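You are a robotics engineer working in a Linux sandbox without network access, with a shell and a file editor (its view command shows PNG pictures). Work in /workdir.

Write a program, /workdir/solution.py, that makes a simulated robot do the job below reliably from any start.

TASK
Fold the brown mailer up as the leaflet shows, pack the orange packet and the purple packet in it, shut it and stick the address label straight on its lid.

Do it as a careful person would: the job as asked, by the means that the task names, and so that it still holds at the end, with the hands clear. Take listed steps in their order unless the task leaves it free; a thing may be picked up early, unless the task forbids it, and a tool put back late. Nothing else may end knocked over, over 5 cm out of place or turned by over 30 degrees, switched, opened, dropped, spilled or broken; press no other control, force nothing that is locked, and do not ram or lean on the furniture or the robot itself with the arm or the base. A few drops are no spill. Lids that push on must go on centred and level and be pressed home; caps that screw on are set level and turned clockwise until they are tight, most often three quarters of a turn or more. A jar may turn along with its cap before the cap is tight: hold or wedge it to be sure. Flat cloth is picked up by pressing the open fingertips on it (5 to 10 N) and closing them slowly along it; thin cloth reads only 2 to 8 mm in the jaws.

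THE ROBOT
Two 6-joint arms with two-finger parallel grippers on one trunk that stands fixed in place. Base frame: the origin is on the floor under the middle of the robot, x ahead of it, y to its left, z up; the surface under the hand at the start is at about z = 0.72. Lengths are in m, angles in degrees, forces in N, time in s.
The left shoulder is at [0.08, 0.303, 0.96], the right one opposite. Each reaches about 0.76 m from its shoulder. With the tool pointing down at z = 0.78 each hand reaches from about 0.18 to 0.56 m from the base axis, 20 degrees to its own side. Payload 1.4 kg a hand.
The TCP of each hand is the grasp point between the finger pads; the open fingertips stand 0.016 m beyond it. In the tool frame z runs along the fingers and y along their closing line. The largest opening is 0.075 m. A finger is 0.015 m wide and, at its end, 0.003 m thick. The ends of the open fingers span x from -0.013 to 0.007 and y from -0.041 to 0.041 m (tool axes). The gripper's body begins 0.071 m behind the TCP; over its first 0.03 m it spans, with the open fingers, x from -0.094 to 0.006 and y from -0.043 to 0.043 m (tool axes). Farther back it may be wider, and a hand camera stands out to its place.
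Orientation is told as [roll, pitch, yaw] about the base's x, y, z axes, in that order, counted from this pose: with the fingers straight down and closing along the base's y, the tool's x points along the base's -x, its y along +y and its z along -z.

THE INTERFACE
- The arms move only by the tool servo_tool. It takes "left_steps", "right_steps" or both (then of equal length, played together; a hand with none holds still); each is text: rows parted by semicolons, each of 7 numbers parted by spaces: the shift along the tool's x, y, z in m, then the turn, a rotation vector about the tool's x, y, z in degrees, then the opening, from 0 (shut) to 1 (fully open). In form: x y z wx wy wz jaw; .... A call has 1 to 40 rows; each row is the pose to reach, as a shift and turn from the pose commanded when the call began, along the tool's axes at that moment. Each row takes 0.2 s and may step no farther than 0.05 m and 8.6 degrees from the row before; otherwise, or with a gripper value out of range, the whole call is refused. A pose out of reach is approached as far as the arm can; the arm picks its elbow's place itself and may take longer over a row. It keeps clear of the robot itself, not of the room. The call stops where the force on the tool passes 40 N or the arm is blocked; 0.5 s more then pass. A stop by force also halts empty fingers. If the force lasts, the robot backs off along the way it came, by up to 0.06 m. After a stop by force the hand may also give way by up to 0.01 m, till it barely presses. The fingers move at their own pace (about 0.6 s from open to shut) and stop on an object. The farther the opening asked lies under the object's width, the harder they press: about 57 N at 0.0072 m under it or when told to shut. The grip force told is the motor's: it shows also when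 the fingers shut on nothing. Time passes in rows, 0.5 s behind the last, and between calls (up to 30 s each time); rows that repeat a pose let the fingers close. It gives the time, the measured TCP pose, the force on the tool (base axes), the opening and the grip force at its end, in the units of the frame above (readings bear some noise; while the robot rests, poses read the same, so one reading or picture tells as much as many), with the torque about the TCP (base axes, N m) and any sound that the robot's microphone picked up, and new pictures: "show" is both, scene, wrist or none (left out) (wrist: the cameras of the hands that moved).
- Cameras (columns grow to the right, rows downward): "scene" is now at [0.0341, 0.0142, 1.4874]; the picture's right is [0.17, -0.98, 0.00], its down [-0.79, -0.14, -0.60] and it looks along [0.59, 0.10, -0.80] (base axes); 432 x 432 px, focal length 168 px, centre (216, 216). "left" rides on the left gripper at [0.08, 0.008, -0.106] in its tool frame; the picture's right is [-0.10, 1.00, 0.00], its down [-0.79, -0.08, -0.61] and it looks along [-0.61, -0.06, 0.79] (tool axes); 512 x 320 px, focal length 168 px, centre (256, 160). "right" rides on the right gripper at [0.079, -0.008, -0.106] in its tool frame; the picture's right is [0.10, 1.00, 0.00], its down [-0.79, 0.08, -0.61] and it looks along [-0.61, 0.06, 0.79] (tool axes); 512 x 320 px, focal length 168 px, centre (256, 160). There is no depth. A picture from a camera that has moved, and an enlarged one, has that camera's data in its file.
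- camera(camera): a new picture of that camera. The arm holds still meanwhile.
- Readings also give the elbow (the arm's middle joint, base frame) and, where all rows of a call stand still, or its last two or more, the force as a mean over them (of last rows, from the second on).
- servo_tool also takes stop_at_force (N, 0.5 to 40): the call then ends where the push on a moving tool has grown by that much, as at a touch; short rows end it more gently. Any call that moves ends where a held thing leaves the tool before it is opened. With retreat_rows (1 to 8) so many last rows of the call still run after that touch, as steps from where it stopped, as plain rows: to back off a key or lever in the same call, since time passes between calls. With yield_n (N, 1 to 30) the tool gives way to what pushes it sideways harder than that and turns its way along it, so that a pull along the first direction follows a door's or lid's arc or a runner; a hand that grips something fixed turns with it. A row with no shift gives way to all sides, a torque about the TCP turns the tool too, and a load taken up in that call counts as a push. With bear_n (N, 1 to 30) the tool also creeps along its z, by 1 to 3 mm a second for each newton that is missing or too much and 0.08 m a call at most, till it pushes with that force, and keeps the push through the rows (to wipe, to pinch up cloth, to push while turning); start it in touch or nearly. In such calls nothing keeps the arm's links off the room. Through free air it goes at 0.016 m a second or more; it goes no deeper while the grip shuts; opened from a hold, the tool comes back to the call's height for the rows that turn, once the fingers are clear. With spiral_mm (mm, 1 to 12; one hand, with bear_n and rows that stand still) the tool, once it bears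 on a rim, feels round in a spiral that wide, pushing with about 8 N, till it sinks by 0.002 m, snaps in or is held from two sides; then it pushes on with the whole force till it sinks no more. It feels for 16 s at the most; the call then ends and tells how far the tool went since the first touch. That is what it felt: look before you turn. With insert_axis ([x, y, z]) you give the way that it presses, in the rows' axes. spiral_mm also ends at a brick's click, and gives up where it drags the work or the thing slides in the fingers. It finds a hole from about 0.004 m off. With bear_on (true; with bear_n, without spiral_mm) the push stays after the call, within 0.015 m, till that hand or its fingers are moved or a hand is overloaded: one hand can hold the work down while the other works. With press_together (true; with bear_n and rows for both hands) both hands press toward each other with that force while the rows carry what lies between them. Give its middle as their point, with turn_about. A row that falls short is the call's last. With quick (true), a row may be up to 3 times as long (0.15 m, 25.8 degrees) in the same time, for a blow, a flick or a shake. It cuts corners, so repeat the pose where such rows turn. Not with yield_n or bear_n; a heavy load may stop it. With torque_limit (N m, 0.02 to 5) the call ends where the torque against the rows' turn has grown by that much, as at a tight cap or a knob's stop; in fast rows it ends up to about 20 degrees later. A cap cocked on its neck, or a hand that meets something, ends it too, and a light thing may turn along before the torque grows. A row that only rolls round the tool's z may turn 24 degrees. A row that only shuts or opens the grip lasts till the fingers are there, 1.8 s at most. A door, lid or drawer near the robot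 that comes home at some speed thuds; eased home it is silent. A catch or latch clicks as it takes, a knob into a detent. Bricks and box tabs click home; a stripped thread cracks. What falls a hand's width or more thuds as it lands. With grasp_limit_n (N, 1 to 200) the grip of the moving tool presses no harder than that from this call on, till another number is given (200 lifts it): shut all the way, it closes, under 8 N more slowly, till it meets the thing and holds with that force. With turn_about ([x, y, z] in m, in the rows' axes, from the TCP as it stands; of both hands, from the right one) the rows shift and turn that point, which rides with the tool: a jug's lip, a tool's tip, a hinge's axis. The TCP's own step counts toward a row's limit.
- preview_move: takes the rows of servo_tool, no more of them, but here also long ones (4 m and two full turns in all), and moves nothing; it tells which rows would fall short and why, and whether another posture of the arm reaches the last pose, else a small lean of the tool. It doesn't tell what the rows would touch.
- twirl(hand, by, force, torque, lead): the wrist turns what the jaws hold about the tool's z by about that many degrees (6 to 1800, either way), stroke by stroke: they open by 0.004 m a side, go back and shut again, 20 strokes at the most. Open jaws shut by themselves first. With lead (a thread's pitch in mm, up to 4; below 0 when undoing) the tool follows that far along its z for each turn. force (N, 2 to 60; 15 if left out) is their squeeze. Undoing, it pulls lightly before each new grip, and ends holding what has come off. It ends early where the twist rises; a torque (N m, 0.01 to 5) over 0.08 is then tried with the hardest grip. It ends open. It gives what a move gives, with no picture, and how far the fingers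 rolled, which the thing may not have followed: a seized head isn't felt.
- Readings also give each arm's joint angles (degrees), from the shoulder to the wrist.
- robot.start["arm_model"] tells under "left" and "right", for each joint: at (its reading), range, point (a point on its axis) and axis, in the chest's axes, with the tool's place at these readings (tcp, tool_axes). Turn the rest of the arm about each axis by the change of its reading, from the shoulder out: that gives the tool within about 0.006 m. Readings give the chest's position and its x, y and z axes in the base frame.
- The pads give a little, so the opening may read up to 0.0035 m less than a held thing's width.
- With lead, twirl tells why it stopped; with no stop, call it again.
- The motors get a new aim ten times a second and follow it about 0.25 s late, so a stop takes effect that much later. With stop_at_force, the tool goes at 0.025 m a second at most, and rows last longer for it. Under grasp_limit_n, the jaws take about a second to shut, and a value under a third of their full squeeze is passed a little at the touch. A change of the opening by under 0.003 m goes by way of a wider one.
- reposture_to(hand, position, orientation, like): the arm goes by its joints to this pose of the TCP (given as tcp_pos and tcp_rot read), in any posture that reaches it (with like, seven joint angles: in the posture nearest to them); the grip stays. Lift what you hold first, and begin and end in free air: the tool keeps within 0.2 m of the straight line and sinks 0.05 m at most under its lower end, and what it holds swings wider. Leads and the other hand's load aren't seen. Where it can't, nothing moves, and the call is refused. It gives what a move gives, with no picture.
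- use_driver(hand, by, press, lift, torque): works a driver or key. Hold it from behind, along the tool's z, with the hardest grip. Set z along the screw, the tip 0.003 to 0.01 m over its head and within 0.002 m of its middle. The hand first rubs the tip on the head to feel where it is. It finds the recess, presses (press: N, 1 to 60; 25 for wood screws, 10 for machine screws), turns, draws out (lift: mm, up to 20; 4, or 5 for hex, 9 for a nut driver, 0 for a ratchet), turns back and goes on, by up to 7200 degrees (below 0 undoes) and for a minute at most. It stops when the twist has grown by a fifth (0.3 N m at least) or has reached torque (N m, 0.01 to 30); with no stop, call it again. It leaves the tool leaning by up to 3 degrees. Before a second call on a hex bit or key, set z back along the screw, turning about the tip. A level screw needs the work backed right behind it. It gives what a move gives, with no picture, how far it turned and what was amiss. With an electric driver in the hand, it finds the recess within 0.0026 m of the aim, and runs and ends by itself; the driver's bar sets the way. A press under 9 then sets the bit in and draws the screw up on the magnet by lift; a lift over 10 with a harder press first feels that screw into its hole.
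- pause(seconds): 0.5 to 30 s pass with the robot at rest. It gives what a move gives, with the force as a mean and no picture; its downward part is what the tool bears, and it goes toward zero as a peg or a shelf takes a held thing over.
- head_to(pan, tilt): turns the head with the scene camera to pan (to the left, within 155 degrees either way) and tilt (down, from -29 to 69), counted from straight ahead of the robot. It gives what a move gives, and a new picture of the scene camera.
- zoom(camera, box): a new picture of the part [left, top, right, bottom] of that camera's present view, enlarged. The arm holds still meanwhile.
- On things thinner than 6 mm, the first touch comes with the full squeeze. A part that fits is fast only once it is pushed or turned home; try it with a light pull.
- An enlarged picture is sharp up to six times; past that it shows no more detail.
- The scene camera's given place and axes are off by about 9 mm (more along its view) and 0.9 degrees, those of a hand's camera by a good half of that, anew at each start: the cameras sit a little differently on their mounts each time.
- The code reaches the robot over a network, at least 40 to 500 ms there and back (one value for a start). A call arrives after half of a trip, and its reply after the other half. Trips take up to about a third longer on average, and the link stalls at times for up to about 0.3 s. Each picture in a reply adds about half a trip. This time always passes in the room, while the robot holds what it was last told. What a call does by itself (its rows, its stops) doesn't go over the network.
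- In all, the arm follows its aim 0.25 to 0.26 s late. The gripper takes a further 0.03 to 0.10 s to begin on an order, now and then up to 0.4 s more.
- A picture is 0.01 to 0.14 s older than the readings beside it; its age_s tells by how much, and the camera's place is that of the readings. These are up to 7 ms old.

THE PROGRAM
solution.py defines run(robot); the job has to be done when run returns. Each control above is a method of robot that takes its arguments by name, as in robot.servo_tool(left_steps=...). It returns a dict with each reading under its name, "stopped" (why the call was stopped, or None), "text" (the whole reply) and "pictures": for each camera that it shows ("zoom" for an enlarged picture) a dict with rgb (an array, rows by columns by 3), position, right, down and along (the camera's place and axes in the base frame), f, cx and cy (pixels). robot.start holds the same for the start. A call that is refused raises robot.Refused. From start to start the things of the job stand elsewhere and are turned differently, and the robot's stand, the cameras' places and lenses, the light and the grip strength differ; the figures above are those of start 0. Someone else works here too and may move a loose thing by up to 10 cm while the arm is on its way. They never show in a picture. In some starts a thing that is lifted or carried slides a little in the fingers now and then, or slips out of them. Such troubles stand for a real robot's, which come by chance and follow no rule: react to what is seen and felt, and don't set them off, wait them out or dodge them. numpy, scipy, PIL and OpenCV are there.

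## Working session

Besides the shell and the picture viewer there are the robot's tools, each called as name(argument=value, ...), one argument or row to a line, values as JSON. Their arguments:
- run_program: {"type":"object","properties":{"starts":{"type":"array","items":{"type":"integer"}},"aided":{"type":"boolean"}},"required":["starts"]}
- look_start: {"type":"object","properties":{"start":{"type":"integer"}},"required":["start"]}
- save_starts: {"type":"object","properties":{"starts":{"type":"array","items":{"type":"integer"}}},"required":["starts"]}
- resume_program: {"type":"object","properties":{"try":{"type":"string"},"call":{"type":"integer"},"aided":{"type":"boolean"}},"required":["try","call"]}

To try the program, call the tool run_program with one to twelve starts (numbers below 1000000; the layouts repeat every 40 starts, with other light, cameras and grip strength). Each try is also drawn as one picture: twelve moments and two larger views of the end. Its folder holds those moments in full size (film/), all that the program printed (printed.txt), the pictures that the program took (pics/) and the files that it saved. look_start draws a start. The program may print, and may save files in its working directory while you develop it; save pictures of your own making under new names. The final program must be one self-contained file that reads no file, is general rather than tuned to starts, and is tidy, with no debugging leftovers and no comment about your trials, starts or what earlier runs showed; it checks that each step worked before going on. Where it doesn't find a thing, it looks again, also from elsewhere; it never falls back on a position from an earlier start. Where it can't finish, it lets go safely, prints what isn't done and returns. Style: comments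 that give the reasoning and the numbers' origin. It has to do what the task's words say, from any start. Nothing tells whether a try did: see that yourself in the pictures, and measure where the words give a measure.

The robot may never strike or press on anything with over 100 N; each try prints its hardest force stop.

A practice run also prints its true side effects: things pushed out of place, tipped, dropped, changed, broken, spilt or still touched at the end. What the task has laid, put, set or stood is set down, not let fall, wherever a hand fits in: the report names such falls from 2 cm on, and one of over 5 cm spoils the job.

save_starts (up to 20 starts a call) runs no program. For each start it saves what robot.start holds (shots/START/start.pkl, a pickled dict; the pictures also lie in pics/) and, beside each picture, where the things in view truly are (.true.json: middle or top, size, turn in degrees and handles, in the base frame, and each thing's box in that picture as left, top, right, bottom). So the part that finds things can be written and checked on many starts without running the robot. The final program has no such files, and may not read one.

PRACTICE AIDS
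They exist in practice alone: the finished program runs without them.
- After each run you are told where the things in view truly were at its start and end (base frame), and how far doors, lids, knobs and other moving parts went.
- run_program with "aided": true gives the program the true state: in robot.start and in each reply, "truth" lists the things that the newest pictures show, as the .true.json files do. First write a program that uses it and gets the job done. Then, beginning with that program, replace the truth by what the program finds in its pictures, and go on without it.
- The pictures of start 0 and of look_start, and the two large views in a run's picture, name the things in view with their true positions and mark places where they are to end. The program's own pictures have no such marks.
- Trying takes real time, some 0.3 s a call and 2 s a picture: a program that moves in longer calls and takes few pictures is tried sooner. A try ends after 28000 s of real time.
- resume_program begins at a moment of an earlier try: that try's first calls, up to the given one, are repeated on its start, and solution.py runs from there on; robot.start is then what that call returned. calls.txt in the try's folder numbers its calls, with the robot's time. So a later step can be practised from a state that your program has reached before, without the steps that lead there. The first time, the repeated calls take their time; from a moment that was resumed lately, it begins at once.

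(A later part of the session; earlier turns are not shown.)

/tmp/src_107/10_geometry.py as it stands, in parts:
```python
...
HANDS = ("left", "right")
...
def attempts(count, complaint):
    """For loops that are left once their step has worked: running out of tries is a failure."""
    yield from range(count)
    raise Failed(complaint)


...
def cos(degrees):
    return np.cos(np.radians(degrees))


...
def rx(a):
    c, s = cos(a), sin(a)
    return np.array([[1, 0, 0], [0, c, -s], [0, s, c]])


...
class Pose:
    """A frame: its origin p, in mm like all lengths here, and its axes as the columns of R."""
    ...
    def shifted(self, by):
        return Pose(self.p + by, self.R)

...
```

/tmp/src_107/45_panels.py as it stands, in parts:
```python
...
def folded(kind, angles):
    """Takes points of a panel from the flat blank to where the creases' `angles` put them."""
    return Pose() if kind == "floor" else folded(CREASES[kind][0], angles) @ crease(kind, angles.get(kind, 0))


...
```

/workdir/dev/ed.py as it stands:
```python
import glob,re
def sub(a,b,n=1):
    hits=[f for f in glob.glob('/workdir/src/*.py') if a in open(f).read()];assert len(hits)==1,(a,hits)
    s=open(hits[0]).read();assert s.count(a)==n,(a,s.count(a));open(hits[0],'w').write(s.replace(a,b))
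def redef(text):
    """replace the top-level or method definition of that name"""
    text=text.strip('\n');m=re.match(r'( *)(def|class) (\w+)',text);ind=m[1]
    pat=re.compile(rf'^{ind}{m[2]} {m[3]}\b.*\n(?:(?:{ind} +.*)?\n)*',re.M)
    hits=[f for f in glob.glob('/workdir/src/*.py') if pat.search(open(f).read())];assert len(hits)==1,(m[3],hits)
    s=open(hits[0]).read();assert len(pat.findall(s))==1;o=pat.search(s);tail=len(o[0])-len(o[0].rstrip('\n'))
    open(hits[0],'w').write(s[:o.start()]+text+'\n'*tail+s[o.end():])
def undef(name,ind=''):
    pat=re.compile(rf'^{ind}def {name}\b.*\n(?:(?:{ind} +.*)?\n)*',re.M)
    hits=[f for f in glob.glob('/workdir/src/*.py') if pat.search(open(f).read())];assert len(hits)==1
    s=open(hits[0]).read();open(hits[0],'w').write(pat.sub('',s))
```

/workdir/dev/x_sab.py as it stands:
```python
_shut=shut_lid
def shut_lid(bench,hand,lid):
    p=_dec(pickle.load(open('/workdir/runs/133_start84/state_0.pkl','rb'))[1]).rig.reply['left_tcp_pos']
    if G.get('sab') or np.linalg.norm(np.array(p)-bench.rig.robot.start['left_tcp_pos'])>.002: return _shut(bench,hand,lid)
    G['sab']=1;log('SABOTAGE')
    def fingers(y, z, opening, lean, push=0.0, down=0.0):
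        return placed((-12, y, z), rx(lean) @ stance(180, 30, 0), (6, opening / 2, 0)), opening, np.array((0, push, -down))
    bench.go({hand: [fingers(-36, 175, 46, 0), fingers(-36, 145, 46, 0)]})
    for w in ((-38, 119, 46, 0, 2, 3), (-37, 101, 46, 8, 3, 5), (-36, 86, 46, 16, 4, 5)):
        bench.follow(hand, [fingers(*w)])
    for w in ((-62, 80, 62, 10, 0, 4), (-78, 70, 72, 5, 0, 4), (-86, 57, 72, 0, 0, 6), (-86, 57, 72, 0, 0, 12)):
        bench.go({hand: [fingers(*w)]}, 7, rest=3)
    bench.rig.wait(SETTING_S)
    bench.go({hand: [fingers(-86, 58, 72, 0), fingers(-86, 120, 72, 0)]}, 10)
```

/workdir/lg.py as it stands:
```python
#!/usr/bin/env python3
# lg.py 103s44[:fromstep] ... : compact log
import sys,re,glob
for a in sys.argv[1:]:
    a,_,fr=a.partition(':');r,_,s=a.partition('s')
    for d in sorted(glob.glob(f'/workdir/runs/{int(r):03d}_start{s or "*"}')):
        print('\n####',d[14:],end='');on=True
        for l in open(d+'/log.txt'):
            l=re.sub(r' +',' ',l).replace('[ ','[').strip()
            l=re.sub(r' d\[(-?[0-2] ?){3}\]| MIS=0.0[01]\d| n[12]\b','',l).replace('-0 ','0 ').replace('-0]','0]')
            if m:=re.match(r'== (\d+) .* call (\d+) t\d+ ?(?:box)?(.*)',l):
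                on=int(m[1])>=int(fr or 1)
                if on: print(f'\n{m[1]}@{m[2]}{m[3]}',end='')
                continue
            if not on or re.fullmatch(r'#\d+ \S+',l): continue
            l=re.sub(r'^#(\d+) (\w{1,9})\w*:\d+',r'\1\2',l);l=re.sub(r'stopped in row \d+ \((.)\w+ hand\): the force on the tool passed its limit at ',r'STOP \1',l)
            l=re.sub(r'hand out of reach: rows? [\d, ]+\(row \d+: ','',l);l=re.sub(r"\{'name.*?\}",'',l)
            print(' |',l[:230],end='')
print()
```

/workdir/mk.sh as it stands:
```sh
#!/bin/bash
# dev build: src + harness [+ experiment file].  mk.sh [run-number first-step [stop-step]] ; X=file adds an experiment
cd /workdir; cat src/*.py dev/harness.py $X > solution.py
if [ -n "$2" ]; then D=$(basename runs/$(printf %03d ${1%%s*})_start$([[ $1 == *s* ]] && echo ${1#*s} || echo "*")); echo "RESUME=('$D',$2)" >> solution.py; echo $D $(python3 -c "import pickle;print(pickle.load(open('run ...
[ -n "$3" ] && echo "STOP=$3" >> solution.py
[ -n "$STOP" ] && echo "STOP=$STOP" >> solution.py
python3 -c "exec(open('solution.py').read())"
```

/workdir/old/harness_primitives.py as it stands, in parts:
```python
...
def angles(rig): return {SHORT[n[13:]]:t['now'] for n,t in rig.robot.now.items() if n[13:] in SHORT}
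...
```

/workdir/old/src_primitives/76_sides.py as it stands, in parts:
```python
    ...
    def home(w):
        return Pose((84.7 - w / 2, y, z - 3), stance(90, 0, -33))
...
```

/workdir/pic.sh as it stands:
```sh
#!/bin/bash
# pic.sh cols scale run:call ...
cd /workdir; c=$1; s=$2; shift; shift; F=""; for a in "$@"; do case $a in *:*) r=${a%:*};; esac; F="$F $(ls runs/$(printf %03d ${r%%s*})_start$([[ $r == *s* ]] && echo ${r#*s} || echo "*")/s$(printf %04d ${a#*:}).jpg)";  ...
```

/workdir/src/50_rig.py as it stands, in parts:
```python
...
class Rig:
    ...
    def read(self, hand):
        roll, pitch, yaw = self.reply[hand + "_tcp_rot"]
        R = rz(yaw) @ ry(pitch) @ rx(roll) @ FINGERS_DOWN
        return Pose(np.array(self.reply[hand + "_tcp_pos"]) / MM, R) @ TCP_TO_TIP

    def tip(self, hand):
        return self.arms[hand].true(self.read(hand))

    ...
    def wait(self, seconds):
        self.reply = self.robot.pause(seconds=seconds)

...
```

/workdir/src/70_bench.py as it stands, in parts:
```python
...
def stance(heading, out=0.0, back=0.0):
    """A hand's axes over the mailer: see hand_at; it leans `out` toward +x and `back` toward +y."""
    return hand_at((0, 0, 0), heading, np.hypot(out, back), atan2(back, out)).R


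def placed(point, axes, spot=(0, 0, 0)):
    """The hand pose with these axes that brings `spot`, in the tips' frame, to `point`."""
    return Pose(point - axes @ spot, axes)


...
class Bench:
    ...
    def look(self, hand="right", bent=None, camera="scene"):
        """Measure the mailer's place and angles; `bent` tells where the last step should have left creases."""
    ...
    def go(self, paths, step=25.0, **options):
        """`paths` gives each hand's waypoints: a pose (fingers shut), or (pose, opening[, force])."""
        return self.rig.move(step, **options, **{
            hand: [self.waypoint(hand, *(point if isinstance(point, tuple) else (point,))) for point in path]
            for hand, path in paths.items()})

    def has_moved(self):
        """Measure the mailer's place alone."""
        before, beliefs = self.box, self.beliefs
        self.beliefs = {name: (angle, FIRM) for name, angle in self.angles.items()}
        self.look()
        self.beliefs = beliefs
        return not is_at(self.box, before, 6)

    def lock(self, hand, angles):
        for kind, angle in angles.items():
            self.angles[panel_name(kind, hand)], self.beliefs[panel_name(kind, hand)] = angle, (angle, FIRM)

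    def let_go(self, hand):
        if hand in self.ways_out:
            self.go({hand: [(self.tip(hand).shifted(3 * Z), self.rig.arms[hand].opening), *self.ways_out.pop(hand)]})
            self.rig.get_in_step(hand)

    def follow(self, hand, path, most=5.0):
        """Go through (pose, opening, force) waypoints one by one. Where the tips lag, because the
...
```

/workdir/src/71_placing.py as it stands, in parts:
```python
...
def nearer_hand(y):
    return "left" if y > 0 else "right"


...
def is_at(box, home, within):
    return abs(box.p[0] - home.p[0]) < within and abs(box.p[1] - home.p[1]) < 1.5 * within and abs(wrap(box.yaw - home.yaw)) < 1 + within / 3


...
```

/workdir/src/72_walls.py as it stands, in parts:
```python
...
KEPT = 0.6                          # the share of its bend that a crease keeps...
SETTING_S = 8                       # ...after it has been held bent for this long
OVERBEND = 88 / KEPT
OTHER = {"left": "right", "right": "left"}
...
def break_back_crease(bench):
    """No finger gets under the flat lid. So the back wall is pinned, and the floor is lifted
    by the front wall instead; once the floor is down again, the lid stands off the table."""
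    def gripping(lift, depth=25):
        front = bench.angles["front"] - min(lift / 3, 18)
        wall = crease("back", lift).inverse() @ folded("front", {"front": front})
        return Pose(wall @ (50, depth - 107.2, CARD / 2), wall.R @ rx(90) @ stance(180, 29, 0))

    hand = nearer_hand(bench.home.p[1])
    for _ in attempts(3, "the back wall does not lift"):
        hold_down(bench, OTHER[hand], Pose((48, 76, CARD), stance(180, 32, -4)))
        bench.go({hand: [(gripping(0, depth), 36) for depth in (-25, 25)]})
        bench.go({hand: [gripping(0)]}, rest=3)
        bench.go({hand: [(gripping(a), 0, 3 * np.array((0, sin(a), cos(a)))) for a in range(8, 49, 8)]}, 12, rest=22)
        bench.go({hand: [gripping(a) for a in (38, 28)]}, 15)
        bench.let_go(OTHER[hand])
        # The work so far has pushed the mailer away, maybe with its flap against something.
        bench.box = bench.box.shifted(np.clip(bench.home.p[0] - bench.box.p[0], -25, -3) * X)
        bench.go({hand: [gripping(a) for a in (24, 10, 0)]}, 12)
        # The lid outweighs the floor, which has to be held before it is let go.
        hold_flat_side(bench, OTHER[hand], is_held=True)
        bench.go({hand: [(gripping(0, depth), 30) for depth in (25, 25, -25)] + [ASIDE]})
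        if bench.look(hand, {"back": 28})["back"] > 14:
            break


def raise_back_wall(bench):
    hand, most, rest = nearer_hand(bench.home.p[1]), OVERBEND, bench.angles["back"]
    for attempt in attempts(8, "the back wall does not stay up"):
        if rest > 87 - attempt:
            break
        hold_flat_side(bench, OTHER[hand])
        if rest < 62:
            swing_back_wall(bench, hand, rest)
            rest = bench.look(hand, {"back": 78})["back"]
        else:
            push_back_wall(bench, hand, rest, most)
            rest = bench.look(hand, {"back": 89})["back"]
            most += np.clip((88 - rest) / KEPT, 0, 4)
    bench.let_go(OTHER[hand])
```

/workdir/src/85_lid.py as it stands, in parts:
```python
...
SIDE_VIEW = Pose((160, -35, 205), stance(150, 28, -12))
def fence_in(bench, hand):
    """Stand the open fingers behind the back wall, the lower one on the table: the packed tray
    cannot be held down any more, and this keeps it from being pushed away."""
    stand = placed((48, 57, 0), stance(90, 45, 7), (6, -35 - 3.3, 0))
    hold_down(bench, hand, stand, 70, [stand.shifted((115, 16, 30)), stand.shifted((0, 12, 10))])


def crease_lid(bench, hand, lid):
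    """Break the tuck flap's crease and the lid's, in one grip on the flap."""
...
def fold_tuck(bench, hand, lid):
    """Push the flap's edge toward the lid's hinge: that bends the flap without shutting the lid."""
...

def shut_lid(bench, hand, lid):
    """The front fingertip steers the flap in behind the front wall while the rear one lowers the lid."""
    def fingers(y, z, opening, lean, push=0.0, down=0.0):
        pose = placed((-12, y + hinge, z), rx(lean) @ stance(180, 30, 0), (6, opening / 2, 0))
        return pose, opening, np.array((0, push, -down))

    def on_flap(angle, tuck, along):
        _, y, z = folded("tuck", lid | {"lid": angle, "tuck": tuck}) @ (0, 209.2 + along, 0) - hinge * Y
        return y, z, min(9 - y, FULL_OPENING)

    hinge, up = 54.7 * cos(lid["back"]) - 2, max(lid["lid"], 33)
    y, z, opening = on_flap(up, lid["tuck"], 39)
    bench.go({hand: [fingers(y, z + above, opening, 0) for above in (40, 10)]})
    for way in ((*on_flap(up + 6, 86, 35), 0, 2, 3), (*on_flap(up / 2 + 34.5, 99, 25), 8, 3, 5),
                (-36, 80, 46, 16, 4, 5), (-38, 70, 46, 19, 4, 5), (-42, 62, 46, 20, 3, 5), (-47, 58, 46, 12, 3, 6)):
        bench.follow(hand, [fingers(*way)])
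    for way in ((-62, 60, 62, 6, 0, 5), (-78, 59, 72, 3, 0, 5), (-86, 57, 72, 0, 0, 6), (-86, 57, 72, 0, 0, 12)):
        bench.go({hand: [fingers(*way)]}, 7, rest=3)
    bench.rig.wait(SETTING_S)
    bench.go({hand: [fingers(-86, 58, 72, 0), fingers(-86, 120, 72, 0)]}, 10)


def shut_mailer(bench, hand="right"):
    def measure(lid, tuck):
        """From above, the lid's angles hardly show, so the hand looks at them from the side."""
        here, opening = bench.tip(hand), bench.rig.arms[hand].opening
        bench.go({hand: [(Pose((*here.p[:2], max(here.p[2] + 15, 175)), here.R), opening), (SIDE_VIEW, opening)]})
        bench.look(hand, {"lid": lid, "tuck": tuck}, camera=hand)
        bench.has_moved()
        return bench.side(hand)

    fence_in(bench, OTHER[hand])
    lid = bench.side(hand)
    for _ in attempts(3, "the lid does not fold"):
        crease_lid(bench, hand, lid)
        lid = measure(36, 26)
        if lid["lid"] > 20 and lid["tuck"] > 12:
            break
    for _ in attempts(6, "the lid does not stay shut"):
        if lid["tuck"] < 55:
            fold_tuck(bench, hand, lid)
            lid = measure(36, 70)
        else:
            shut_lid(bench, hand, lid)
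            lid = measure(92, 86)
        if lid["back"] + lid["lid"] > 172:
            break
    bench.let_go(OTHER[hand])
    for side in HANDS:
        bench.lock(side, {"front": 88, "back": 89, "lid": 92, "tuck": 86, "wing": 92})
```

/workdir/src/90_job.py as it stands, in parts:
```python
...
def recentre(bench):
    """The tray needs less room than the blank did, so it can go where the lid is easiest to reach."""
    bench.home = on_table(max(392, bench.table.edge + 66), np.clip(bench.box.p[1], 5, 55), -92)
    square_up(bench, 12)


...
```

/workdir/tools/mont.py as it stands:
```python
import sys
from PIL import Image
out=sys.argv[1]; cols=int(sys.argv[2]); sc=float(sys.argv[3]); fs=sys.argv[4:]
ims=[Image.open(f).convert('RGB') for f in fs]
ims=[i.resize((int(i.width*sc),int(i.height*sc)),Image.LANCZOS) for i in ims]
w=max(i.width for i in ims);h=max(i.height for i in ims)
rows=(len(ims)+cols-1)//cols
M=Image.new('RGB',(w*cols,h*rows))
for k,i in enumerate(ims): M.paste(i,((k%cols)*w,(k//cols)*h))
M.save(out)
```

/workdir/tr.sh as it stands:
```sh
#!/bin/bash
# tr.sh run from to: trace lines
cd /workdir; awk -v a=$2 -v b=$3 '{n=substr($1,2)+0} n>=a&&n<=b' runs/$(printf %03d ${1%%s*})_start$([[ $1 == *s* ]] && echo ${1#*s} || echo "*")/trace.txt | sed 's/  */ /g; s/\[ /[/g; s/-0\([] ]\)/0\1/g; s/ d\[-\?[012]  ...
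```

```bash
cd /workdir && cat > /tmp/e.py <<'E'
exec(open('dev/ed.py').read())
sub('''["back"] > 14:''','''["back"] > 19 - attempt:''')
sub('''    for _ in attempts(3, "the back wall does not lift"):''','''    for attempt in attempts(4, "the back wall does not lift"):''')
sub('''            rest = bench.look(hand, {"back": 78})["back"]
''','''            # A lid that is too low gets pressed down rather than lifted.
            if bench.look(hand, {"back": 78})["back"] < 26:
                break_back_crease(bench)
''')
sub('''            rest = bench.look(hand, {"back": 89})["back"]
            most += np.clip((88 - rest) / KEPT, 0, 4)
''','''            most += np.clip((88 - bench.look(hand, {"back": 89})["back"]) / KEPT, 0, 4)
''')
sub('''    hand, most, rest = nearer_hand(bench.home.p[1]), OVERBEND, bench.angles["back"]
    for attempt in attempts(8, "the back wall does not stay up"):
''','''    hand, most = nearer_hand(bench.home.p[1]), OVERBEND
    for attempt in attempts(8, "the back wall does not stay up"):
        rest = bench.angles["back"]
''')
sub('max(392, bench','max(402, bench')
redef('''
def shut_lid(bench, hand, lid):
    """The front fingertip steers the flap in behind the front wall while the rear one lowers the lid."""
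    def fingers(y, z, opening, lean, push=0.0, down=0.0):
        pose = placed((-12, y + hinge, z), rx(lean) @ stance(180, 30, 0), (6, opening / 2, 0))
        return pose, opening, np.array((0, push, -down))

    def at_edge(angle, tuck, lean, clear=0.0):
        _, y, z = folded("tuck", lid | {"lid": angle, "tuck": tuck}) @ (0, 257.7 + clear, 0) - rx(lean) @ (0, hinge, 9)
        return y, z, 74, lean

    hinge = 54.7 * cos(lid["back"]) - 2
    if lid["lid"] < 41:
        start = -36, 145, 46, 0
        ways = (-38, 119, 46, 0, 2, 3), (-37, 101, 46, 8, 3, 5), (-36, 80, 46, 16, 4, 5), (-38, 70, 46, 19, 4, 5)
    else:
        # A lid that has been down before gives way sooner than the flap, unless this is pushed by its edge.
        start = at_edge(lid["lid"], lid["tuck"], 8, 10)
        ways = [(*at_edge(*stage), 5, 1) for stage in np.linspace((lid["lid"], lid["tuck"], 8), (54, 118, 20), 6)[1:]]
    bench.go({hand: [(fingers(*start)[0].shifted(z * Z), start[2]) for z in (40, 0)]})
    for way in (*ways, (-42, 62, 46, 20, 3, 5), (-47, 58, 46, 12, 3, 6)):
        bench.follow(hand, [fingers(*way)])
    for way in ((-62, 60, 62, 6, 0, 5), (-78, 59, 72, 3, 0, 5), (-86, 57, 72, 0, 0, 6), (-86, 57, 72, 0, 0, 12)):
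        bench.go({hand: [fingers(*way)]}, 7, rest=3)
    bench.rig.wait(SETTING_S)
    bench.go({hand: [fingers(-86, 58, 72, 0), fingers(-86, 120, 72, 0)]}, 10)
''')
redef('''
def shut_mailer(bench, hand="right"):
    def measure(lid, tuck):
        """From above, the lid's angles hardly show, so the hand looks at them from the side."""
        here, opening = bench.tip(hand), bench.rig.arms[hand].opening
        bench.go({hand: [(Pose((*here.p[:2], max(here.p[2] + 15, 175)), here.R), opening), (SIDE_VIEW, opening)]})
        bench.look(hand, {"lid": lid, "tuck": tuck}, camera=hand)
        bench.has_moved()

    fenced = None
    for _ in attempts(10, "the lid does not stay shut"):
        lid = bench.side(hand)
        if lid["back"] + lid["lid"] > 172:
            break
        if not fenced or not is_at(bench.box, fenced, 7):
            fence_in(bench, OTHER[hand])
            fenced = bench.box
        if lid["lid"] < 20 or lid["tuck"] < 12:
            crease_lid(bench, hand, lid)
            measure(36, 26)
        elif lid["tuck"] < 55:
            fold_tuck(bench, hand, lid)
            measure(36, 70)
        else:
            shut_lid(bench, hand, lid)
            measure(92, 86)
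    bench.let_go(OTHER[hand])
    for side in HANDS:
        bench.lock(side, {"front": 88, "back": 89, "lid": 92, "tuck": 86, "wing": 92})
''')
E
python3 /tmp/e.py; for s in 91 96 98 100 102; do echo == $s; grep shut_lid runs/134_start$s/trace.txt | sed 's/  */ /g; s/\[ /[/g' | awk '{$1="";$2="";$3="";print}' | sed 's/ e\[[^]]*\]//; s/ w[0-9.]*$//; s/ H1[0-9]//' | tail -9 | tr '\n' ';' ; echo; done
sed -i 's/^    if G.get(.sab.) or .*: return/    if G.get("sab"): return/' dev/x_sab.py; X=dev/x_sab.py ./mk.sh 134s84 17 18
```

```text
== 91
   d[-0 -0 -1] Lid=66 Tk=116 |r [-16 -23 72] F[4 -3 3];   d[-0 -0 -1] Lid=75 |r [-14 -22 65] F[2 -2 5];   d[-0 -0 -1] Tk=114 |r [-15 -23 65] F[6 -4 5];   d[-0 -0 -1] |r [-16 -25 64] F[1 -1 4];   d[-0 2 -1] Lid=77 Tk=100 |r [-16 -30 64] F[3 -3 3];   d[-0 3 -1] |r [-16 -35 63] F[0 1 5];   d[-0 10 -1] F=89 Lid=86 Tk=93 |r [-16 -43 58] F[-2 1 5];   d[-2 13 -2] Lid=91 Tk=88 |r [-13 -47 53] F[0 0 12];   d[-2 13 -2] |r [-17 -51 122] F[-5 4 -2];
== 96
   d[2 -0 0] Tk=116 |r [-16 -20 72] F[4 -3 5];   d[2 -0 0] Lid=79 Tk=113 |r [-14 -20 65] F[3 -7 6];   d[2 -0 0] |r [-16 -21 65] F[0 0 6];   d[2 -0 0] Lid=80 |r [-16 -22 65] F[-4 4 2];   d[2 2 0] Lid=82 Tk=95 |r [-15 -29 63] F[3 -2 4];   d[-0 8 0] Lid=87 Tk=91 |r [-14 -40 60] F[3 -2 3];   d[-0 14 0] Lid=94 Tk=85 |r [-13 -46 56] F[2 -2 5];   d[-0 14 0] |r [-11 -47 54] F[3 -3 15];   d[-0 14 0] |r [-16 -51 120] F[0 0 -2];
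== 98
   d[2 -1 0] |r [-16 -20 73] F[2 -2 3];   d[2 -1 0] Lid=75 |r [-15 -18 68] F[2 -6 5];   d[2 -1 0] Lid=76 Tk=112 |r [-15 -20 67] F[1 -2 5];   d[2 -1 0] |r [-17 -21 66] F[0 0 5];   d[2 1 0] Lid=80 Tk=96 |r [-15 -28 65] F[2 -3 3];   d[1 7 -1] Lid=85 Tk=93 |r [-13 -38 62] F[2 -2 3];   d[0 14 -1] Lid=93 Tk=86 |r [-13 -47 57] F[0 -2 2];   d[0 14 -1] |r [-12 -48 54] F[1 0 12];   d[0 14 -1] |r [-17 -48 123] F[-2 4 -2];
== 100
   d[1 -0 0] Lid=72 |r [-16 -19 72] F[2 -1 7];   d[1 -0 0] Lid=82 Tk=110 |r [-14 -20 65] F[3 -5 7];   d[1 -0 0] |r [-15 -21 65] F[4 -6 5];   d[1 -0 0] Tk=108 |r [-16 -22 65] F[0 0 4];   d[1 2 0] Lid=84 Tk=92 |r [-14 -28 64] F[1 -2 4];   d[0 6 -1] Lid=89 Tk=89 |r [-14 -38 61] F[0 1 3];   d[-0 13 -1] Lid=95 Tk=84 |r [-14 -45 57] F[2 -3 5];   d[-0 13 -1] |r [-13 -46 55] F[3 -4 15];   d[-0 13 -1] |r [-17 -48 121] F[1 1 -3];
== 102
   d[-1 -0 -0] |r [-16 -19 72] F[0 1 3];   d[-1 -0 -0] Lid=75 |r [-15 -18 66] F[2 -5 6];   d[-1 -0 -0] |r [-16 -20 66] F[0 1 5];   d[-1 -0 -0] |r [-17 -21 65] F[1 -1 5];   d[-0 4 -0] Lid=81 Tk=96 |r [-15 -30 64] F[1 -3 3];   d[-1 9 -0] Lid=85 Tk=93 |r [-14 -39 61] F[2 -3 3];   d[-1 16 -1] Lid=92 Tk=87 |r [-13 -47 57] F[2 -3 4];   d[-1 16 -1] |r [-12 -49 55] F[2 -2 13];   d[-1 16 -1] |r [-17 -50 121] F[1 0 -3];
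134_start84 404
```

resume_program(
  try="134_start84",
  call=404,
  aided=true,
)

```text
start 84: the program ran to its end; ended at 1464 s after 246 calls; force stops 1, the hardest at 43 N; side effects: none; picture: runs/135_start84/film.png
truly, at the start (base frame, m): brown mailer middle [0.482, 0.138, 0.721], turned 153.0 degrees; orange packet middle [0.371, 0.377, 0.728], turned -80.0 degrees; brown mailer inside top [0.48, 0.135, 0.723], turned 153.0 degrees; purple packet middle [0.54, 0.371, 0.728], turned 140.0 degrees; address label middle [0.551, -0.284, 0.795], turned -58.0 degrees; brown mailer right inner wall middle [0.329, 0.217, 0.721], turned to 0.0 degrees (shut 90.0, open 0.0); brown mailer right wall top middle [0.356, 0.203, 0.721], turned to 0.0 degrees (shut 90.0, open 0.0); brown mailer right outer wall middle [0.384, 0.189, 0.721], turned to -0.0 degrees (shut 90.0, open 0.0); brown mailer right front ear middle [0.427, 0.255, 0.721], turned to -0.0 degrees (shut 90.0, open 0.0); brown mailer right back ear middle [0.355, 0.115, 0.721], turned to 0.0 degrees (shut 90.0, open 0.0); brown mailer front wall middle [0.519, 0.209, 0.721], turned to 0.0 degrees (shut 90.0, open 0.0); brown mailer right lid wing middle [0.328, 0.039, 0.721], turned to 0.0 degrees (shut 90.0, open 0.0); brown mailer tuck flap middle [0.375, -0.069, 0.721], turned to -0.0 degrees (shut 90.0, open 0.0); brown mailer back wall middle [0.445, 0.067, 0.721], turned to -0.0 degrees (shut 90.0, open 0.0); brown mailer lid middle [0.41, -0.003, 0.721], turned to -0.0 degrees (shut 90.0, open 0.0); brown mailer left lid wing middle [0.491, -0.045, 0.721], turned to 0.0 degrees (shut 90.0, open 0.0)
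truly, at the end (base frame, m): brown mailer middle [0.653, -0.067, 0.796], turned -101.0 degrees; orange packet middle [0.581, -0.091, 0.744], turned 97.0 degrees; brown mailer inside top [0.65, -0.066, 0.798], turned -101.0 degrees; purple packet middle [0.573, -0.095, 0.728], turned 102.0 degrees; address label middle [0.551, -0.284, 0.795], turned -57.0 degrees; brown mailer right lid wing middle [0.536, -0.123, 0.761], turned to 77.5 degrees (shut 90.0, open 0.0); brown mailer tuck flap middle [0.479, -0.034, 0.734], turned to -4.6 degrees (shut 90.0, open 0.0); brown mailer lid middle [0.539, -0.046, 0.777], turned to 1.7 degrees (shut 90.0, open 0.0); brown mailer right back ear middle [0.601, -0.139, 0.805], turned to 89.4 degrees (shut 90.0, open 0.0); brown mailer right wall top middle [0.594, -0.138, 0.764], turned to 82.2 degrees (shut 90.0, open 0.0); brown mailer back wall middle [0.601, -0.057, 0.823], turned to 89.5 degrees (shut 90.0, open 0.0); brown mailer right outer wall middle [0.616, -0.145, 0.78], turned to 89.5 degrees (shut 90.0, open 0.0); brown mailer right inner wall middle [0.616, -0.138, 0.779], turned to 97.0 degrees (shut 90.0, open 0.0); label feeder middle [0.591, -0.258, 0.757], turned -57.0 degrees; brown mailer left lid wing middle [0.563, 0.022, 0.761], turned to 94.5 degrees (shut 90.0, open 0.0); brown mailer right front ear middle [0.634, -0.145, 0.757], turned to 89.5 degrees (shut 90.0, open 0.0)
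truly, parts that move: brown mailer right inner wall turns from 90 (shut) to 0 (open) degrees: 0 at the start, -3.5 to 99.6 on the way, 97 at the end; brown mailer right wall top turns from 90 (shut) to 0 (open) degrees: 0 at the start, -0.7 to 98.9 on the way, 82.2 at the end; brown mailer right outer wall turns from 90 (shut) to 0 (open) degrees: -0 at the start, -0.1 to 90.5 on the way, 89.5 at the end; brown mailer right front ear turns from 90 (shut) to 0 (open) degrees: -0 at the start, -36.3 to 155.8 on the way, 89.5 at the end; brown mailer right back ear turns from 90 (shut) to 0 (open) degrees: 0 at the start, -27.8 to 153.5 on the way, 89.4 at the end; brown mailer front wall turns from 90 (shut) to 0 (open) degrees: 0 at the start, 0 to 148.7 on the way, 90.2 at the end; brown mailer right lid wing turns from 90 (shut) to 0 (open) degrees: 0 at the start, 0 to 163.7 on the way, 77.5 at the end; brown mailer tuck flap turns from 90 (shut) to 0 (open) degrees: -0 at the start, -13.7 to 122.4 on the way, -4.6 at the end
```

```bash
cd /workdir; ./lg.py 135s84:17 | cut -c1-1500; ./tr.sh 135s84 480 530 | grep shut_lid | head -32
```

```text
#### 135_start84
17@404 [382 21] -87 | ! 413 crease_lid:10 right the arm would meet the robot's body; short by 0.004 m and 0.0 degrees) | 418shut_mail MIS=0.043 B=91. Lid=28. Tk=38 | 419has_moved mv[-2 3 1] | 442shut_mail d[1 -5 -4] Tk=66 | 443has_moved mv[-1 5 5] | 454square_up mv[-1 43 2] Lid=32 Tk=80 | 466square_up mv[-2 81 1] B=87 Tk=79/66 | 480square_up mv[-3 115 1] | ! limit 481 hold_down:8 left 1 of 13 | 482has_moved B=89/83 Lid=30/38 | ! limit 483 hold_down:12 left 7 of 7 | ! limit 484 hold_down:14 left 11 of 11 | 485hold_down mv[56 1 -10] Tk=69/66 | SABOTAGE | 501shut_mail d[0 -28 2] Lid=50/53 Tk=60/53 | 502has_moved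 mv[1 28 -2] | ! limit 503 let_go:2 left 10 of 17 | 523square_up mv[88 110 31] d[8 -80 14] tilt88 MIS=0.361 F=60 B=54/86 Tk=60/7 Lw=71/95 | 543square_up mv[58 120 20] d[13 -76 20] tilt88 MIS=0.078 F=52 B=66/86 Lid=23/52 Rw=85/94 | 562square_up mv[38 105 -3] d[-1 -94 1] tilt88 MIS=0.075 F=56 B=74/86 Tk=32/7 Lw=83/94 Rw=78/94 | ! limit 563 hold_down:8 left 1 of 13 | 566has_moved d[-1 -94 1] tilt88 MIS=0.077 | ! limit 567 hold_down:12 left 7 of 7 | ! limit 568 hold_down:14 left 11 of 11 | 571hold_down mv[73 13 9] d[8 -94 0] tilt88 MIS=0.063 Lw=49/95 | 600shut_mail d[8 -117 0] tilt88 MIS=0.170 F=18/88 Lid=73/51 Tk=-7/8 | 603has_moved mv[-10 72 -11] d[-2 -44 -11] tilt88 MIS=0.167 | ! limit 604 let_go:2 left 11 of 16 | 626square_up mv[111 227 12] d[4 -24 1] tilt89 MIS=0.084 F=-29 B=68/91 Lid=68/46 Tk=-10/-6 Lw=79/94 Rw=67/94 | ! limit 627 drag:4 left 4 of 14 | EXC Failed('the m
#486 shut_lid:6 H17 |r [-17 -14 152] e[0 -1 4] F[-1 2 2] w46.0
#487 shut_lid:8 d[0 -26 1] Lid=57 H17 |r [-16 -12 122] e[-2 -3 4] F[2 -2 3] w46.0
#488 shut_lid:8 d[-1 -34 -2] Lid=65 Lw=99 H17 |r [-13 -6 103] e[-3 3 2] F[-4 5 0] w46.4
#489 shut_lid:8 d[-1 -33 -1] H17 |r [-15 -10 104] e[-1 6 1] F[-4 6 0] w46.4
#490 shut_lid:8 d[0 -32 0] H17 |r [-17 -12 105] e[-1 7 1] F[0 0 0] w46.4
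#491 shut_lid:8 d[0 -33 0] Lid=68 Lw=101 H17 |r [-13 -5 93] e[-3 3 3] F[-4 6 0] w46.4
#492 shut_lid:8 d[0 -32 0] H17 |r [-15 -8 93] e[-1 7 3] F[-2 3 -1] w46.4
#493 shut_lid:8 d[0 -32 0] H18 |r [-15 -11 93] e[0 8 2] F[3 -2 -1] w46.4
#494 shut_lid:10 d[0 -31 0] Lid=74 Lw=106 H18 |r [-14 -28 85] e[-4 10 5] F[3 -4 0] w62.5
#495 shut_lid:10 d[0 -30 1] Lid=81 Lw=116 H17 |r [-15 -38 73] e[-4 10 4] F[3 -2 2] w71.8
#496 shut_lid:10 d[0 -29 1] Lid=86 Tk=52 Lw=128 H17 |r [-15 -40 64] e[-7 16 14] F[5 -6 19] w71.3
#497 shut_lid:10 d[0 -30 1] H17 |r [-13 -43 61] e[-15 21 21] F[5 -2 25] w71.3
#499 shut_lid:12 d[0 -28 2] B=87 Lid=54 Lt=85 Li=94 Lw=95 H17 |r [-16 -50 120] e[1 0 -3] F[1 0 -3] w71.5
```

```bash
cd /workdir && ./tr.sh 135s84 441 466;  ./tr.sh 135s84 481 485; ./pic.sh 4 0.9 135s84:443 454 466 485
```

```text
#441 shut_mailer:21 d[1 -5 -4] H18 |r [160 -35 208] e[0 0 3] F[-1 5 1]
#444 fence_in:4 Rt=82 |l [169 -36 120] e[-1 -1 0] F[0 3 -1] w70.8
#445 drag:4 d[1 -29 0] Tk=78 Rfe=89 Ro=90 |l [83 -17 69] e[4 -2 0] F[0 0 3] |r [81 -17 70] e[2 -2 1] F[-1 -1 3]
#446 drag:5 d[2 -34 1] Tk=79 |l [82 -17 55] e[3 -2 2] F[3 -4 12] |r [81 -17 55] e[2 -2 2] F[1 -1 7]
#447 drag:17 d[2 -34 1] Tk=81 |l [84 -16 54] e[-4 -7 5] F[4 -11 25] |r [82 -20 53] e[-6 30 14] F[2 3 12]
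#448 drag:17 d[0 -43 7] Tk=79 |l [83 2 54] e[-1 -3 3] F[6 -12 23] |r [81 -22 53] e[-3 34 15] F[3 4 11]
#449 drag:17 d[0 -45 9] |l [82 6 54] e[0 -3 4] F[5 -10 19] |r [80 -23 53] e[-2 36 15] F[3 7 10]
#450 drag:17 d[0 -45 10] |l [82 7 55] e[1 -3 4] F[5 -7 13] |r [80 -24 53] e[-1 39 16] F[2 4 11]
#451 drag:17 d[0 -45 10] |l [81 7 55] e[2 -3 3] F[5 -8 11] |r [80 -25 53] e[0 41 16] F[4 1 12]
#452 drag:22 d[-1 -46 10] Lid=34 Tk=66 |l [82 8 146] e[0 1 1] F[-2 2 -3] |r [81 -24 141] e[1 1 -1] F[1 -1 -3]
#453 square_up:13 d[0 -43 -1] |l [170 -34 120] e[0 1 0] F[1 3 0] |r [171 -35 119] e[1 0 -1] F[-1 3 0]
#455 drag:4 d[-1 -30 1] Tk=69 |l [79 -17 70] e[0 -2 1] F[1 -1 4] |r [80 -17 72] e[1 -2 3] F[1 0 2]
#456 drag:5 d[-1 -35 1] |l [81 -16 56] e[2 -1 3] F[1 -4 11] |r [81 -17 56] e[2 -2 3] F[1 0 5]
#457 drag:17 d[-1 -34 1] tilt10 Tk=84 |l [80 -29 53] e[-11 27 14] F[-1 2 13] |r [81 -30 52] e[-11 25 14] F[1 1 14]
#458 drag:17 d[0 -38 1] |l [88 -57 40] e[-3 6 3] F[1 -1 3] |r [88 -59 40] e[-2 6 3] F[0 -1 2]
#459 drag:17 d[0 -38 1] |l [86 -63 31] e[0 0 1] F[0 1 3] |r [84 -66 29] e[0 -1 1] F[0 1 3]
#460 drag:17 d[0 -38 1] |l [82 -64 25] e[-1 -1 1] F[0 1 2] |r [81 -70 23] e[1 -1 0] F[-1 3 0]
#461 drag:17 d[0 -38 1] |l [80 -67 22] e[-1 0 1] F[1 1 2] |r [79 -73 19] e[1 -1 0] F[-1 2 0]
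#462 drag:17 d[0 -38 1] |l [80 -66 20] e[0 -1 1] F[0 -1 3] |r [77 -70 15] e[0 0 0] F[2 -2 3]
#463 drag:17 d[0 -38 1] |l [80 -66 17] e[-1 -1 1] F[1 -1 0] |r [77 -71 12] e[0 -1 0] F[0 -1 3]
#464 drag:22 d[0 -38 1] Tk=66 |l [79 -66 108] e[-1 0 1] F[0 0 -3] |r [79 -72 102] e[2 -1 0] F[0 1 -3]
#465 square_up:13 d[0 -81 -1] |l [169 -34 120] e[-1 1 0] F[0 -4 0] |r [171 -35 119] e[1 0 -1] F[-1 4 -2]
#481 fence_in:4 B=83 Lid=38 |l [137 11 57] e[0 1 2] F[-1 -1 2] w69.4
#483 fence_in:4 d[-55 -10 10] Lw=104 |l [31 12 37] e[-1 -2 1] F[0 -6 2] w69.4
#484 fence_in:4 d[-56 -10 10] Lw=95 |l [33 12 21] e[-17 -2 31] F[1 5 17] w68.8
```

View /tmp/m.png

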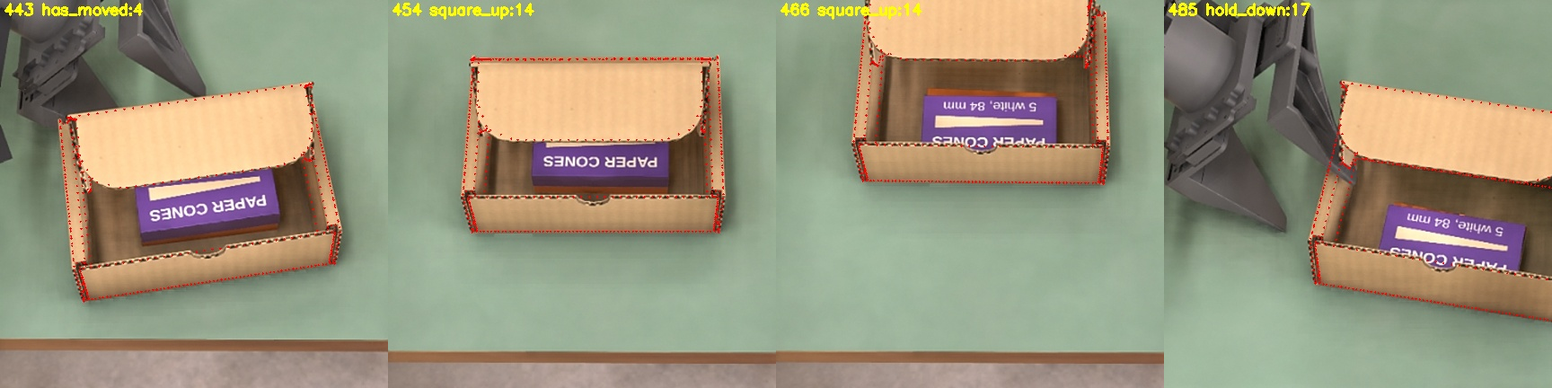

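```bash
cd /workdir && cat > /tmp/e.py <<'E'
exec(open('dev/ed.py').read())
sub('''        bench.has_moved()

    fenced = None''','''        bench.has_moved()
        # Now that the flap hangs over the side walls, the tray cannot be slid by them; it stays where it is.
        bench.home = bench.box

    fenced = None''')
E
python3 /tmp/e.py; X=dev/x_sab.py ./mk.sh 134s84 17 18
```

```text
134_start84 404
```

resume_program(
  try="134_start84",
  call=404,
  aided=true,
)

```text
start 84: the program ran to its end; ended at 1098 s after 63 calls; force stops 0; side effects: none; picture: runs/136_start84/film.png
truly, at the start (base frame, m): brown mailer middle [0.482, 0.138, 0.721], turned 153.0 degrees; orange packet middle [0.371, 0.377, 0.728], turned -80.0 degrees; brown mailer inside top [0.48, 0.135, 0.723], turned 153.0 degrees; purple packet middle [0.54, 0.371, 0.728], turned 140.0 degrees; address label middle [0.551, -0.284, 0.795], turned -58.0 degrees; brown mailer right inner wall middle [0.329, 0.217, 0.721], turned to 0.0 degrees (shut 90.0, open 0.0); brown mailer right wall top middle [0.356, 0.203, 0.721], turned to 0.0 degrees (shut 90.0, open 0.0); brown mailer right outer wall middle [0.384, 0.189, 0.721], turned to -0.0 degrees (shut 90.0, open 0.0); brown mailer right front ear middle [0.427, 0.255, 0.721], turned to -0.0 degrees (shut 90.0, open 0.0); brown mailer right back ear middle [0.355, 0.115, 0.721], turned to 0.0 degrees (shut 90.0, open 0.0); brown mailer front wall middle [0.519, 0.209, 0.721], turned to 0.0 degrees (shut 90.0, open 0.0); brown mailer right lid wing middle [0.328, 0.039, 0.721], turned to 0.0 degrees (shut 90.0, open 0.0); brown mailer tuck flap middle [0.375, -0.069, 0.721], turned to -0.0 degrees (shut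 90.0, open 0.0); brown mailer back wall middle [0.445, 0.067, 0.721], turned to -0.0 degrees (shut 90.0, open 0.0); brown mailer lid middle [0.41, -0.003, 0.721], turned to -0.0 degrees (shut 90.0, open 0.0); brown mailer left lid wing middle [0.491, -0.045, 0.721], turned to 0.0 degrees (shut 90.0, open 0.0)
truly, at the end (base frame, m): brown mailer middle [0.36, 0.021, 0.721], turned -82.0 degrees; orange packet middle [0.363, 0.017, 0.731], turned 97.0 degrees; brown mailer inside top [0.364, 0.022, 0.723], turned -82.0 degrees; purple packet middle [0.361, 0.016, 0.747], turned 97.0 degrees; address label middle [0.551, -0.284, 0.795], turned -58.0 degrees; brown mailer left wall top middle [0.349, 0.101, 0.777], turned to 83.3 degrees (shut 90.0, open 0.0); brown mailer left front ear middle [0.318, 0.096, 0.748], turned to 89.4 degrees (shut 90.0, open 0.0); brown mailer left outer wall middle [0.348, 0.104, 0.749], turned to 89.5 degrees (shut 90.0, open 0.0); brown mailer left lid wing middle [0.349, 0.091, 0.759], turned to 94.4 degrees (shut 90.0, open 0.0); brown mailer left inner wall middle [0.349, 0.097, 0.75], turned to 95.9 degrees (shut 90.0, open 0.0); brown mailer right wall top middle [0.372, -0.058, 0.777], turned to 81.9 degrees (shut 90.0, open 0.0); brown mailer lid middle [0.361, 0.021, 0.779], turned to 86.2 degrees (shut 90.0, open 0.0); brown mailer tuck flap middle [0.311, 0.014, 0.757], turned to 92.9 degrees (shut 90.0, open 0.0); brown mailer right lid wing middle [0.369, -0.049, 0.759], turned to 94.0 degrees (shut 90.0, open 0.0); brown mailer right outer wall middle [0.373, -0.061, 0.749], turned to 89.5 degrees (shut 90.0, open 0.0); brown mailer front wall middle [0.307, 0.014, 0.749], turned to 87.9 degrees (shut 90.0, open 0.0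)
truly, parts that move: brown mailer right inner wall turns from 90 (shut) to 0 (open) degrees: 0 at the start, 0 to 97.5 on the way, 97.3 at the end; brown mailer right wall top turns from 90 (shut) to 0 (open) degrees: 0 at the start, 0 to 81.9 on the way, 81.9 at the end; brown mailer right outer wall turns from 90 (shut) to 0 (open) degrees: -0 at the start, -0 to 89.5 on the way, 89.5 at the end; brown mailer right front ear turns from 90 (shut) to 0 (open) degrees: -0 at the start, -0 to -0 on the way, -0 at the end; brown mailer right back ear turns from 90 (shut) to 0 (open) degrees: 0 at the start, 0 to 89.5 on the way, 89.5 at the end; brown mailer front wall turns from 90 (shut) to 0 (open) degrees: 0 at the start, 0 to 88.7 on the way, 87.9 at the end; brown mailer right lid wing turns from 90 (shut) to 0 (open) degrees: 0 at the start, 0 to 94.2 on the way, 94 at the end; brown mailer tuck flap turns from 90 (shut) to 0 (open) degrees: -0 at the start, -0.6 to 120.7 on the way, 92.9 at the end
```

```bash
cd /workdir; ./lg.py 136s84:17 | cut -c1-1500; ./tr.sh 136s84 480 560 | grep shut_lid | head -36
```

```text
#### 136_start84
17@404 [382 21] -87 | ! 413 crease_lid:10 right the arm would meet the robot's body; short by 0.004 m and 0.0 degrees) | 418shut_mail d[3 -1 -1] MIS=0.041 B=92. Lid=26. Tk=38 | 419has_moved mv[-3 2 1] | 442shut_mail d[0 -3 -4] Tk=66 | 443has_moved mv[1 4 4] | 446has_moved Tk=66. | SABOTAGE | 465shut_mail d[-2 24 2] Lid=84/86 Tk=97/93 | 466has_moved mv[1 -23 -1]
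18@467 [364 19] -82
```

```bash
cd /workdir && sed -i 's/(-36, 86, 46, 16, 4, 5)/(-40, 101, 46, 16, 2, 3)/; s/(-62, 80, 62, 10, 0, 4)/(-66, 100, 62, 10, 0, 4),(-86,90,72,0,0,3)/' dev/x_sab.py; X=dev/x_sab.py ./mk.sh 134s84 17 18
```

```text
134_start84 404
```

resume_program(
  try="134_start84",
  call=404,
  aided=true,
)

```text
start 84: the program ran to its end; ended at 1190 s after 108 calls; force stops 0; side effects: ord mailer flap is still touched; picture: runs/137_start84/film.png
truly, at the start (base frame, m): brown mailer middle [0.482, 0.138, 0.721], turned 153.0 degrees; orange packet middle [0.371, 0.377, 0.728], turned -80.0 degrees; brown mailer inside top [0.48, 0.135, 0.723], turned 153.0 degrees; purple packet middle [0.54, 0.371, 0.728], turned 140.0 degrees; address label middle [0.551, -0.284, 0.795], turned -58.0 degrees; brown mailer right inner wall middle [0.329, 0.217, 0.721], turned to 0.0 degrees (shut 90.0, open 0.0); brown mailer right wall top middle [0.356, 0.203, 0.721], turned to 0.0 degrees (shut 90.0, open 0.0); brown mailer right outer wall middle [0.384, 0.189, 0.721], turned to -0.0 degrees (shut 90.0, open 0.0); brown mailer right front ear middle [0.427, 0.255, 0.721], turned to -0.0 degrees (shut 90.0, open 0.0); brown mailer right back ear middle [0.355, 0.115, 0.721], turned to 0.0 degrees (shut 90.0, open 0.0); brown mailer front wall middle [0.519, 0.209, 0.721], turned to 0.0 degrees (shut 90.0, open 0.0); brown mailer right lid wing middle [0.328, 0.039, 0.721], turned to 0.0 degrees (shut 90.0, open 0.0); brown mailer tuck flap middle [0.375, -0.069, 0.721], turned to -0.0 degrees (shut 90.0, open 0.0); brown mailer back wall middle [0.445, 0.067, 0.721], turned to -0.0 degrees (shut 90.0, open 0.0); brown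 mailer lid middle [0.41, -0.003, 0.721], turned to -0.0 degrees (shut 90.0, open 0.0); brown mailer left lid wing middle [0.491, -0.045, 0.721], turned to 0.0 degrees (shut 90.0, open 0.0)
truly, at the end (base frame, m): brown mailer middle [0.251, 0.002, 0.709], turned -76.0 degrees; orange packet middle [0.274, 0.004, 0.726], turned 104.0 degrees; brown mailer inside top [0.254, 0.003, 0.712], turned -76.0 degrees; purple packet middle [0.253, 0.005, 0.736], turned 106.0 degrees; brown mailer left lid wing middle [0.224, 0.074, 0.792], turned to 94.2 degrees (shut 90.0, open 0.0); brown mailer left wall top middle [0.216, 0.08, 0.758], turned to 83.3 degrees (shut 90.0, open 0.0); brown mailer left back ear middle [0.254, 0.088, 0.74], turned to 89.7 degrees (shut 90.0, open 0.0); brown mailer left outer wall middle [0.223, 0.083, 0.731], turned to 89.5 degrees (shut 90.0, open 0.0); brown mailer left inner wall middle [0.224, 0.076, 0.732], turned to 95.9 degrees (shut 90.0, open 0.0); brown mailer lid middle [0.255, 0.01, 0.811], turned to 40.3 degrees (shut 90.0, open 0.0); brown mailer tuck flap middle [0.195, -0.003, 0.839], turned to 56.6 degrees (shut 90.0, open 0.0); brown mailer right lid wing middle [0.259, -0.063, 0.802], turned to 93.9 degrees (shut 90.0, open 0.0); brown mailer back wall middle [0.296, 0.016, 0.75], turned to 82.7 degrees (shut 90.0, open 0.0); brown mailer front wall middle [0.194, -0.012, 0.722], turned to 88.1 degrees (shut 90.0, open 0.0); brown mailer right wall top middle [0.255, -0.076, 0.768], turned to 82.0 degrees (shut 90.0, open 0.0); brown mailer right back ear middle [0.293, -0.067, 0.751], turned to 89.7 degrees (shut 90.0, open 0.0)
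truly, parts that move: brown mailer right inner wall turns from 90 (shut) to 0 (open) degrees: 0 at the start, 0 to 97.5 on the way, 97.1 at the end; brown mailer right wall top turns from 90 (shut) to 0 (open) degrees: 0 at the start, 0 to 82.1 on the way, 82 at the end; brown mailer right outer wall turns from 90 (shut) to 0 (open) degrees: -0 at the start, -0 to 89.5 on the way, 89.5 at the end; brown mailer right front ear turns from 90 (shut) to 0 (open) degrees: -0 at the start, -0 to -0 on the way, -0 at the end; brown mailer right back ear turns from 90 (shut) to 0 (open) degrees: 0 at the start, 0 to 89.8 on the way, 89.7 at the end; brown mailer front wall turns from 90 (shut) to 0 (open) degrees: 0 at the start, 0 to 91.5 on the way, 88.1 at the end; brown mailer right lid wing turns from 90 (shut) to 0 (open) degrees: 0 at the start, 0 to 94.2 on the way, 93.9 at the end; brown mailer tuck flap turns from 90 (shut) to 0 (open) degrees: -0 at the start, -0.6 to 121.3 on the way, 56.6 at the end
```

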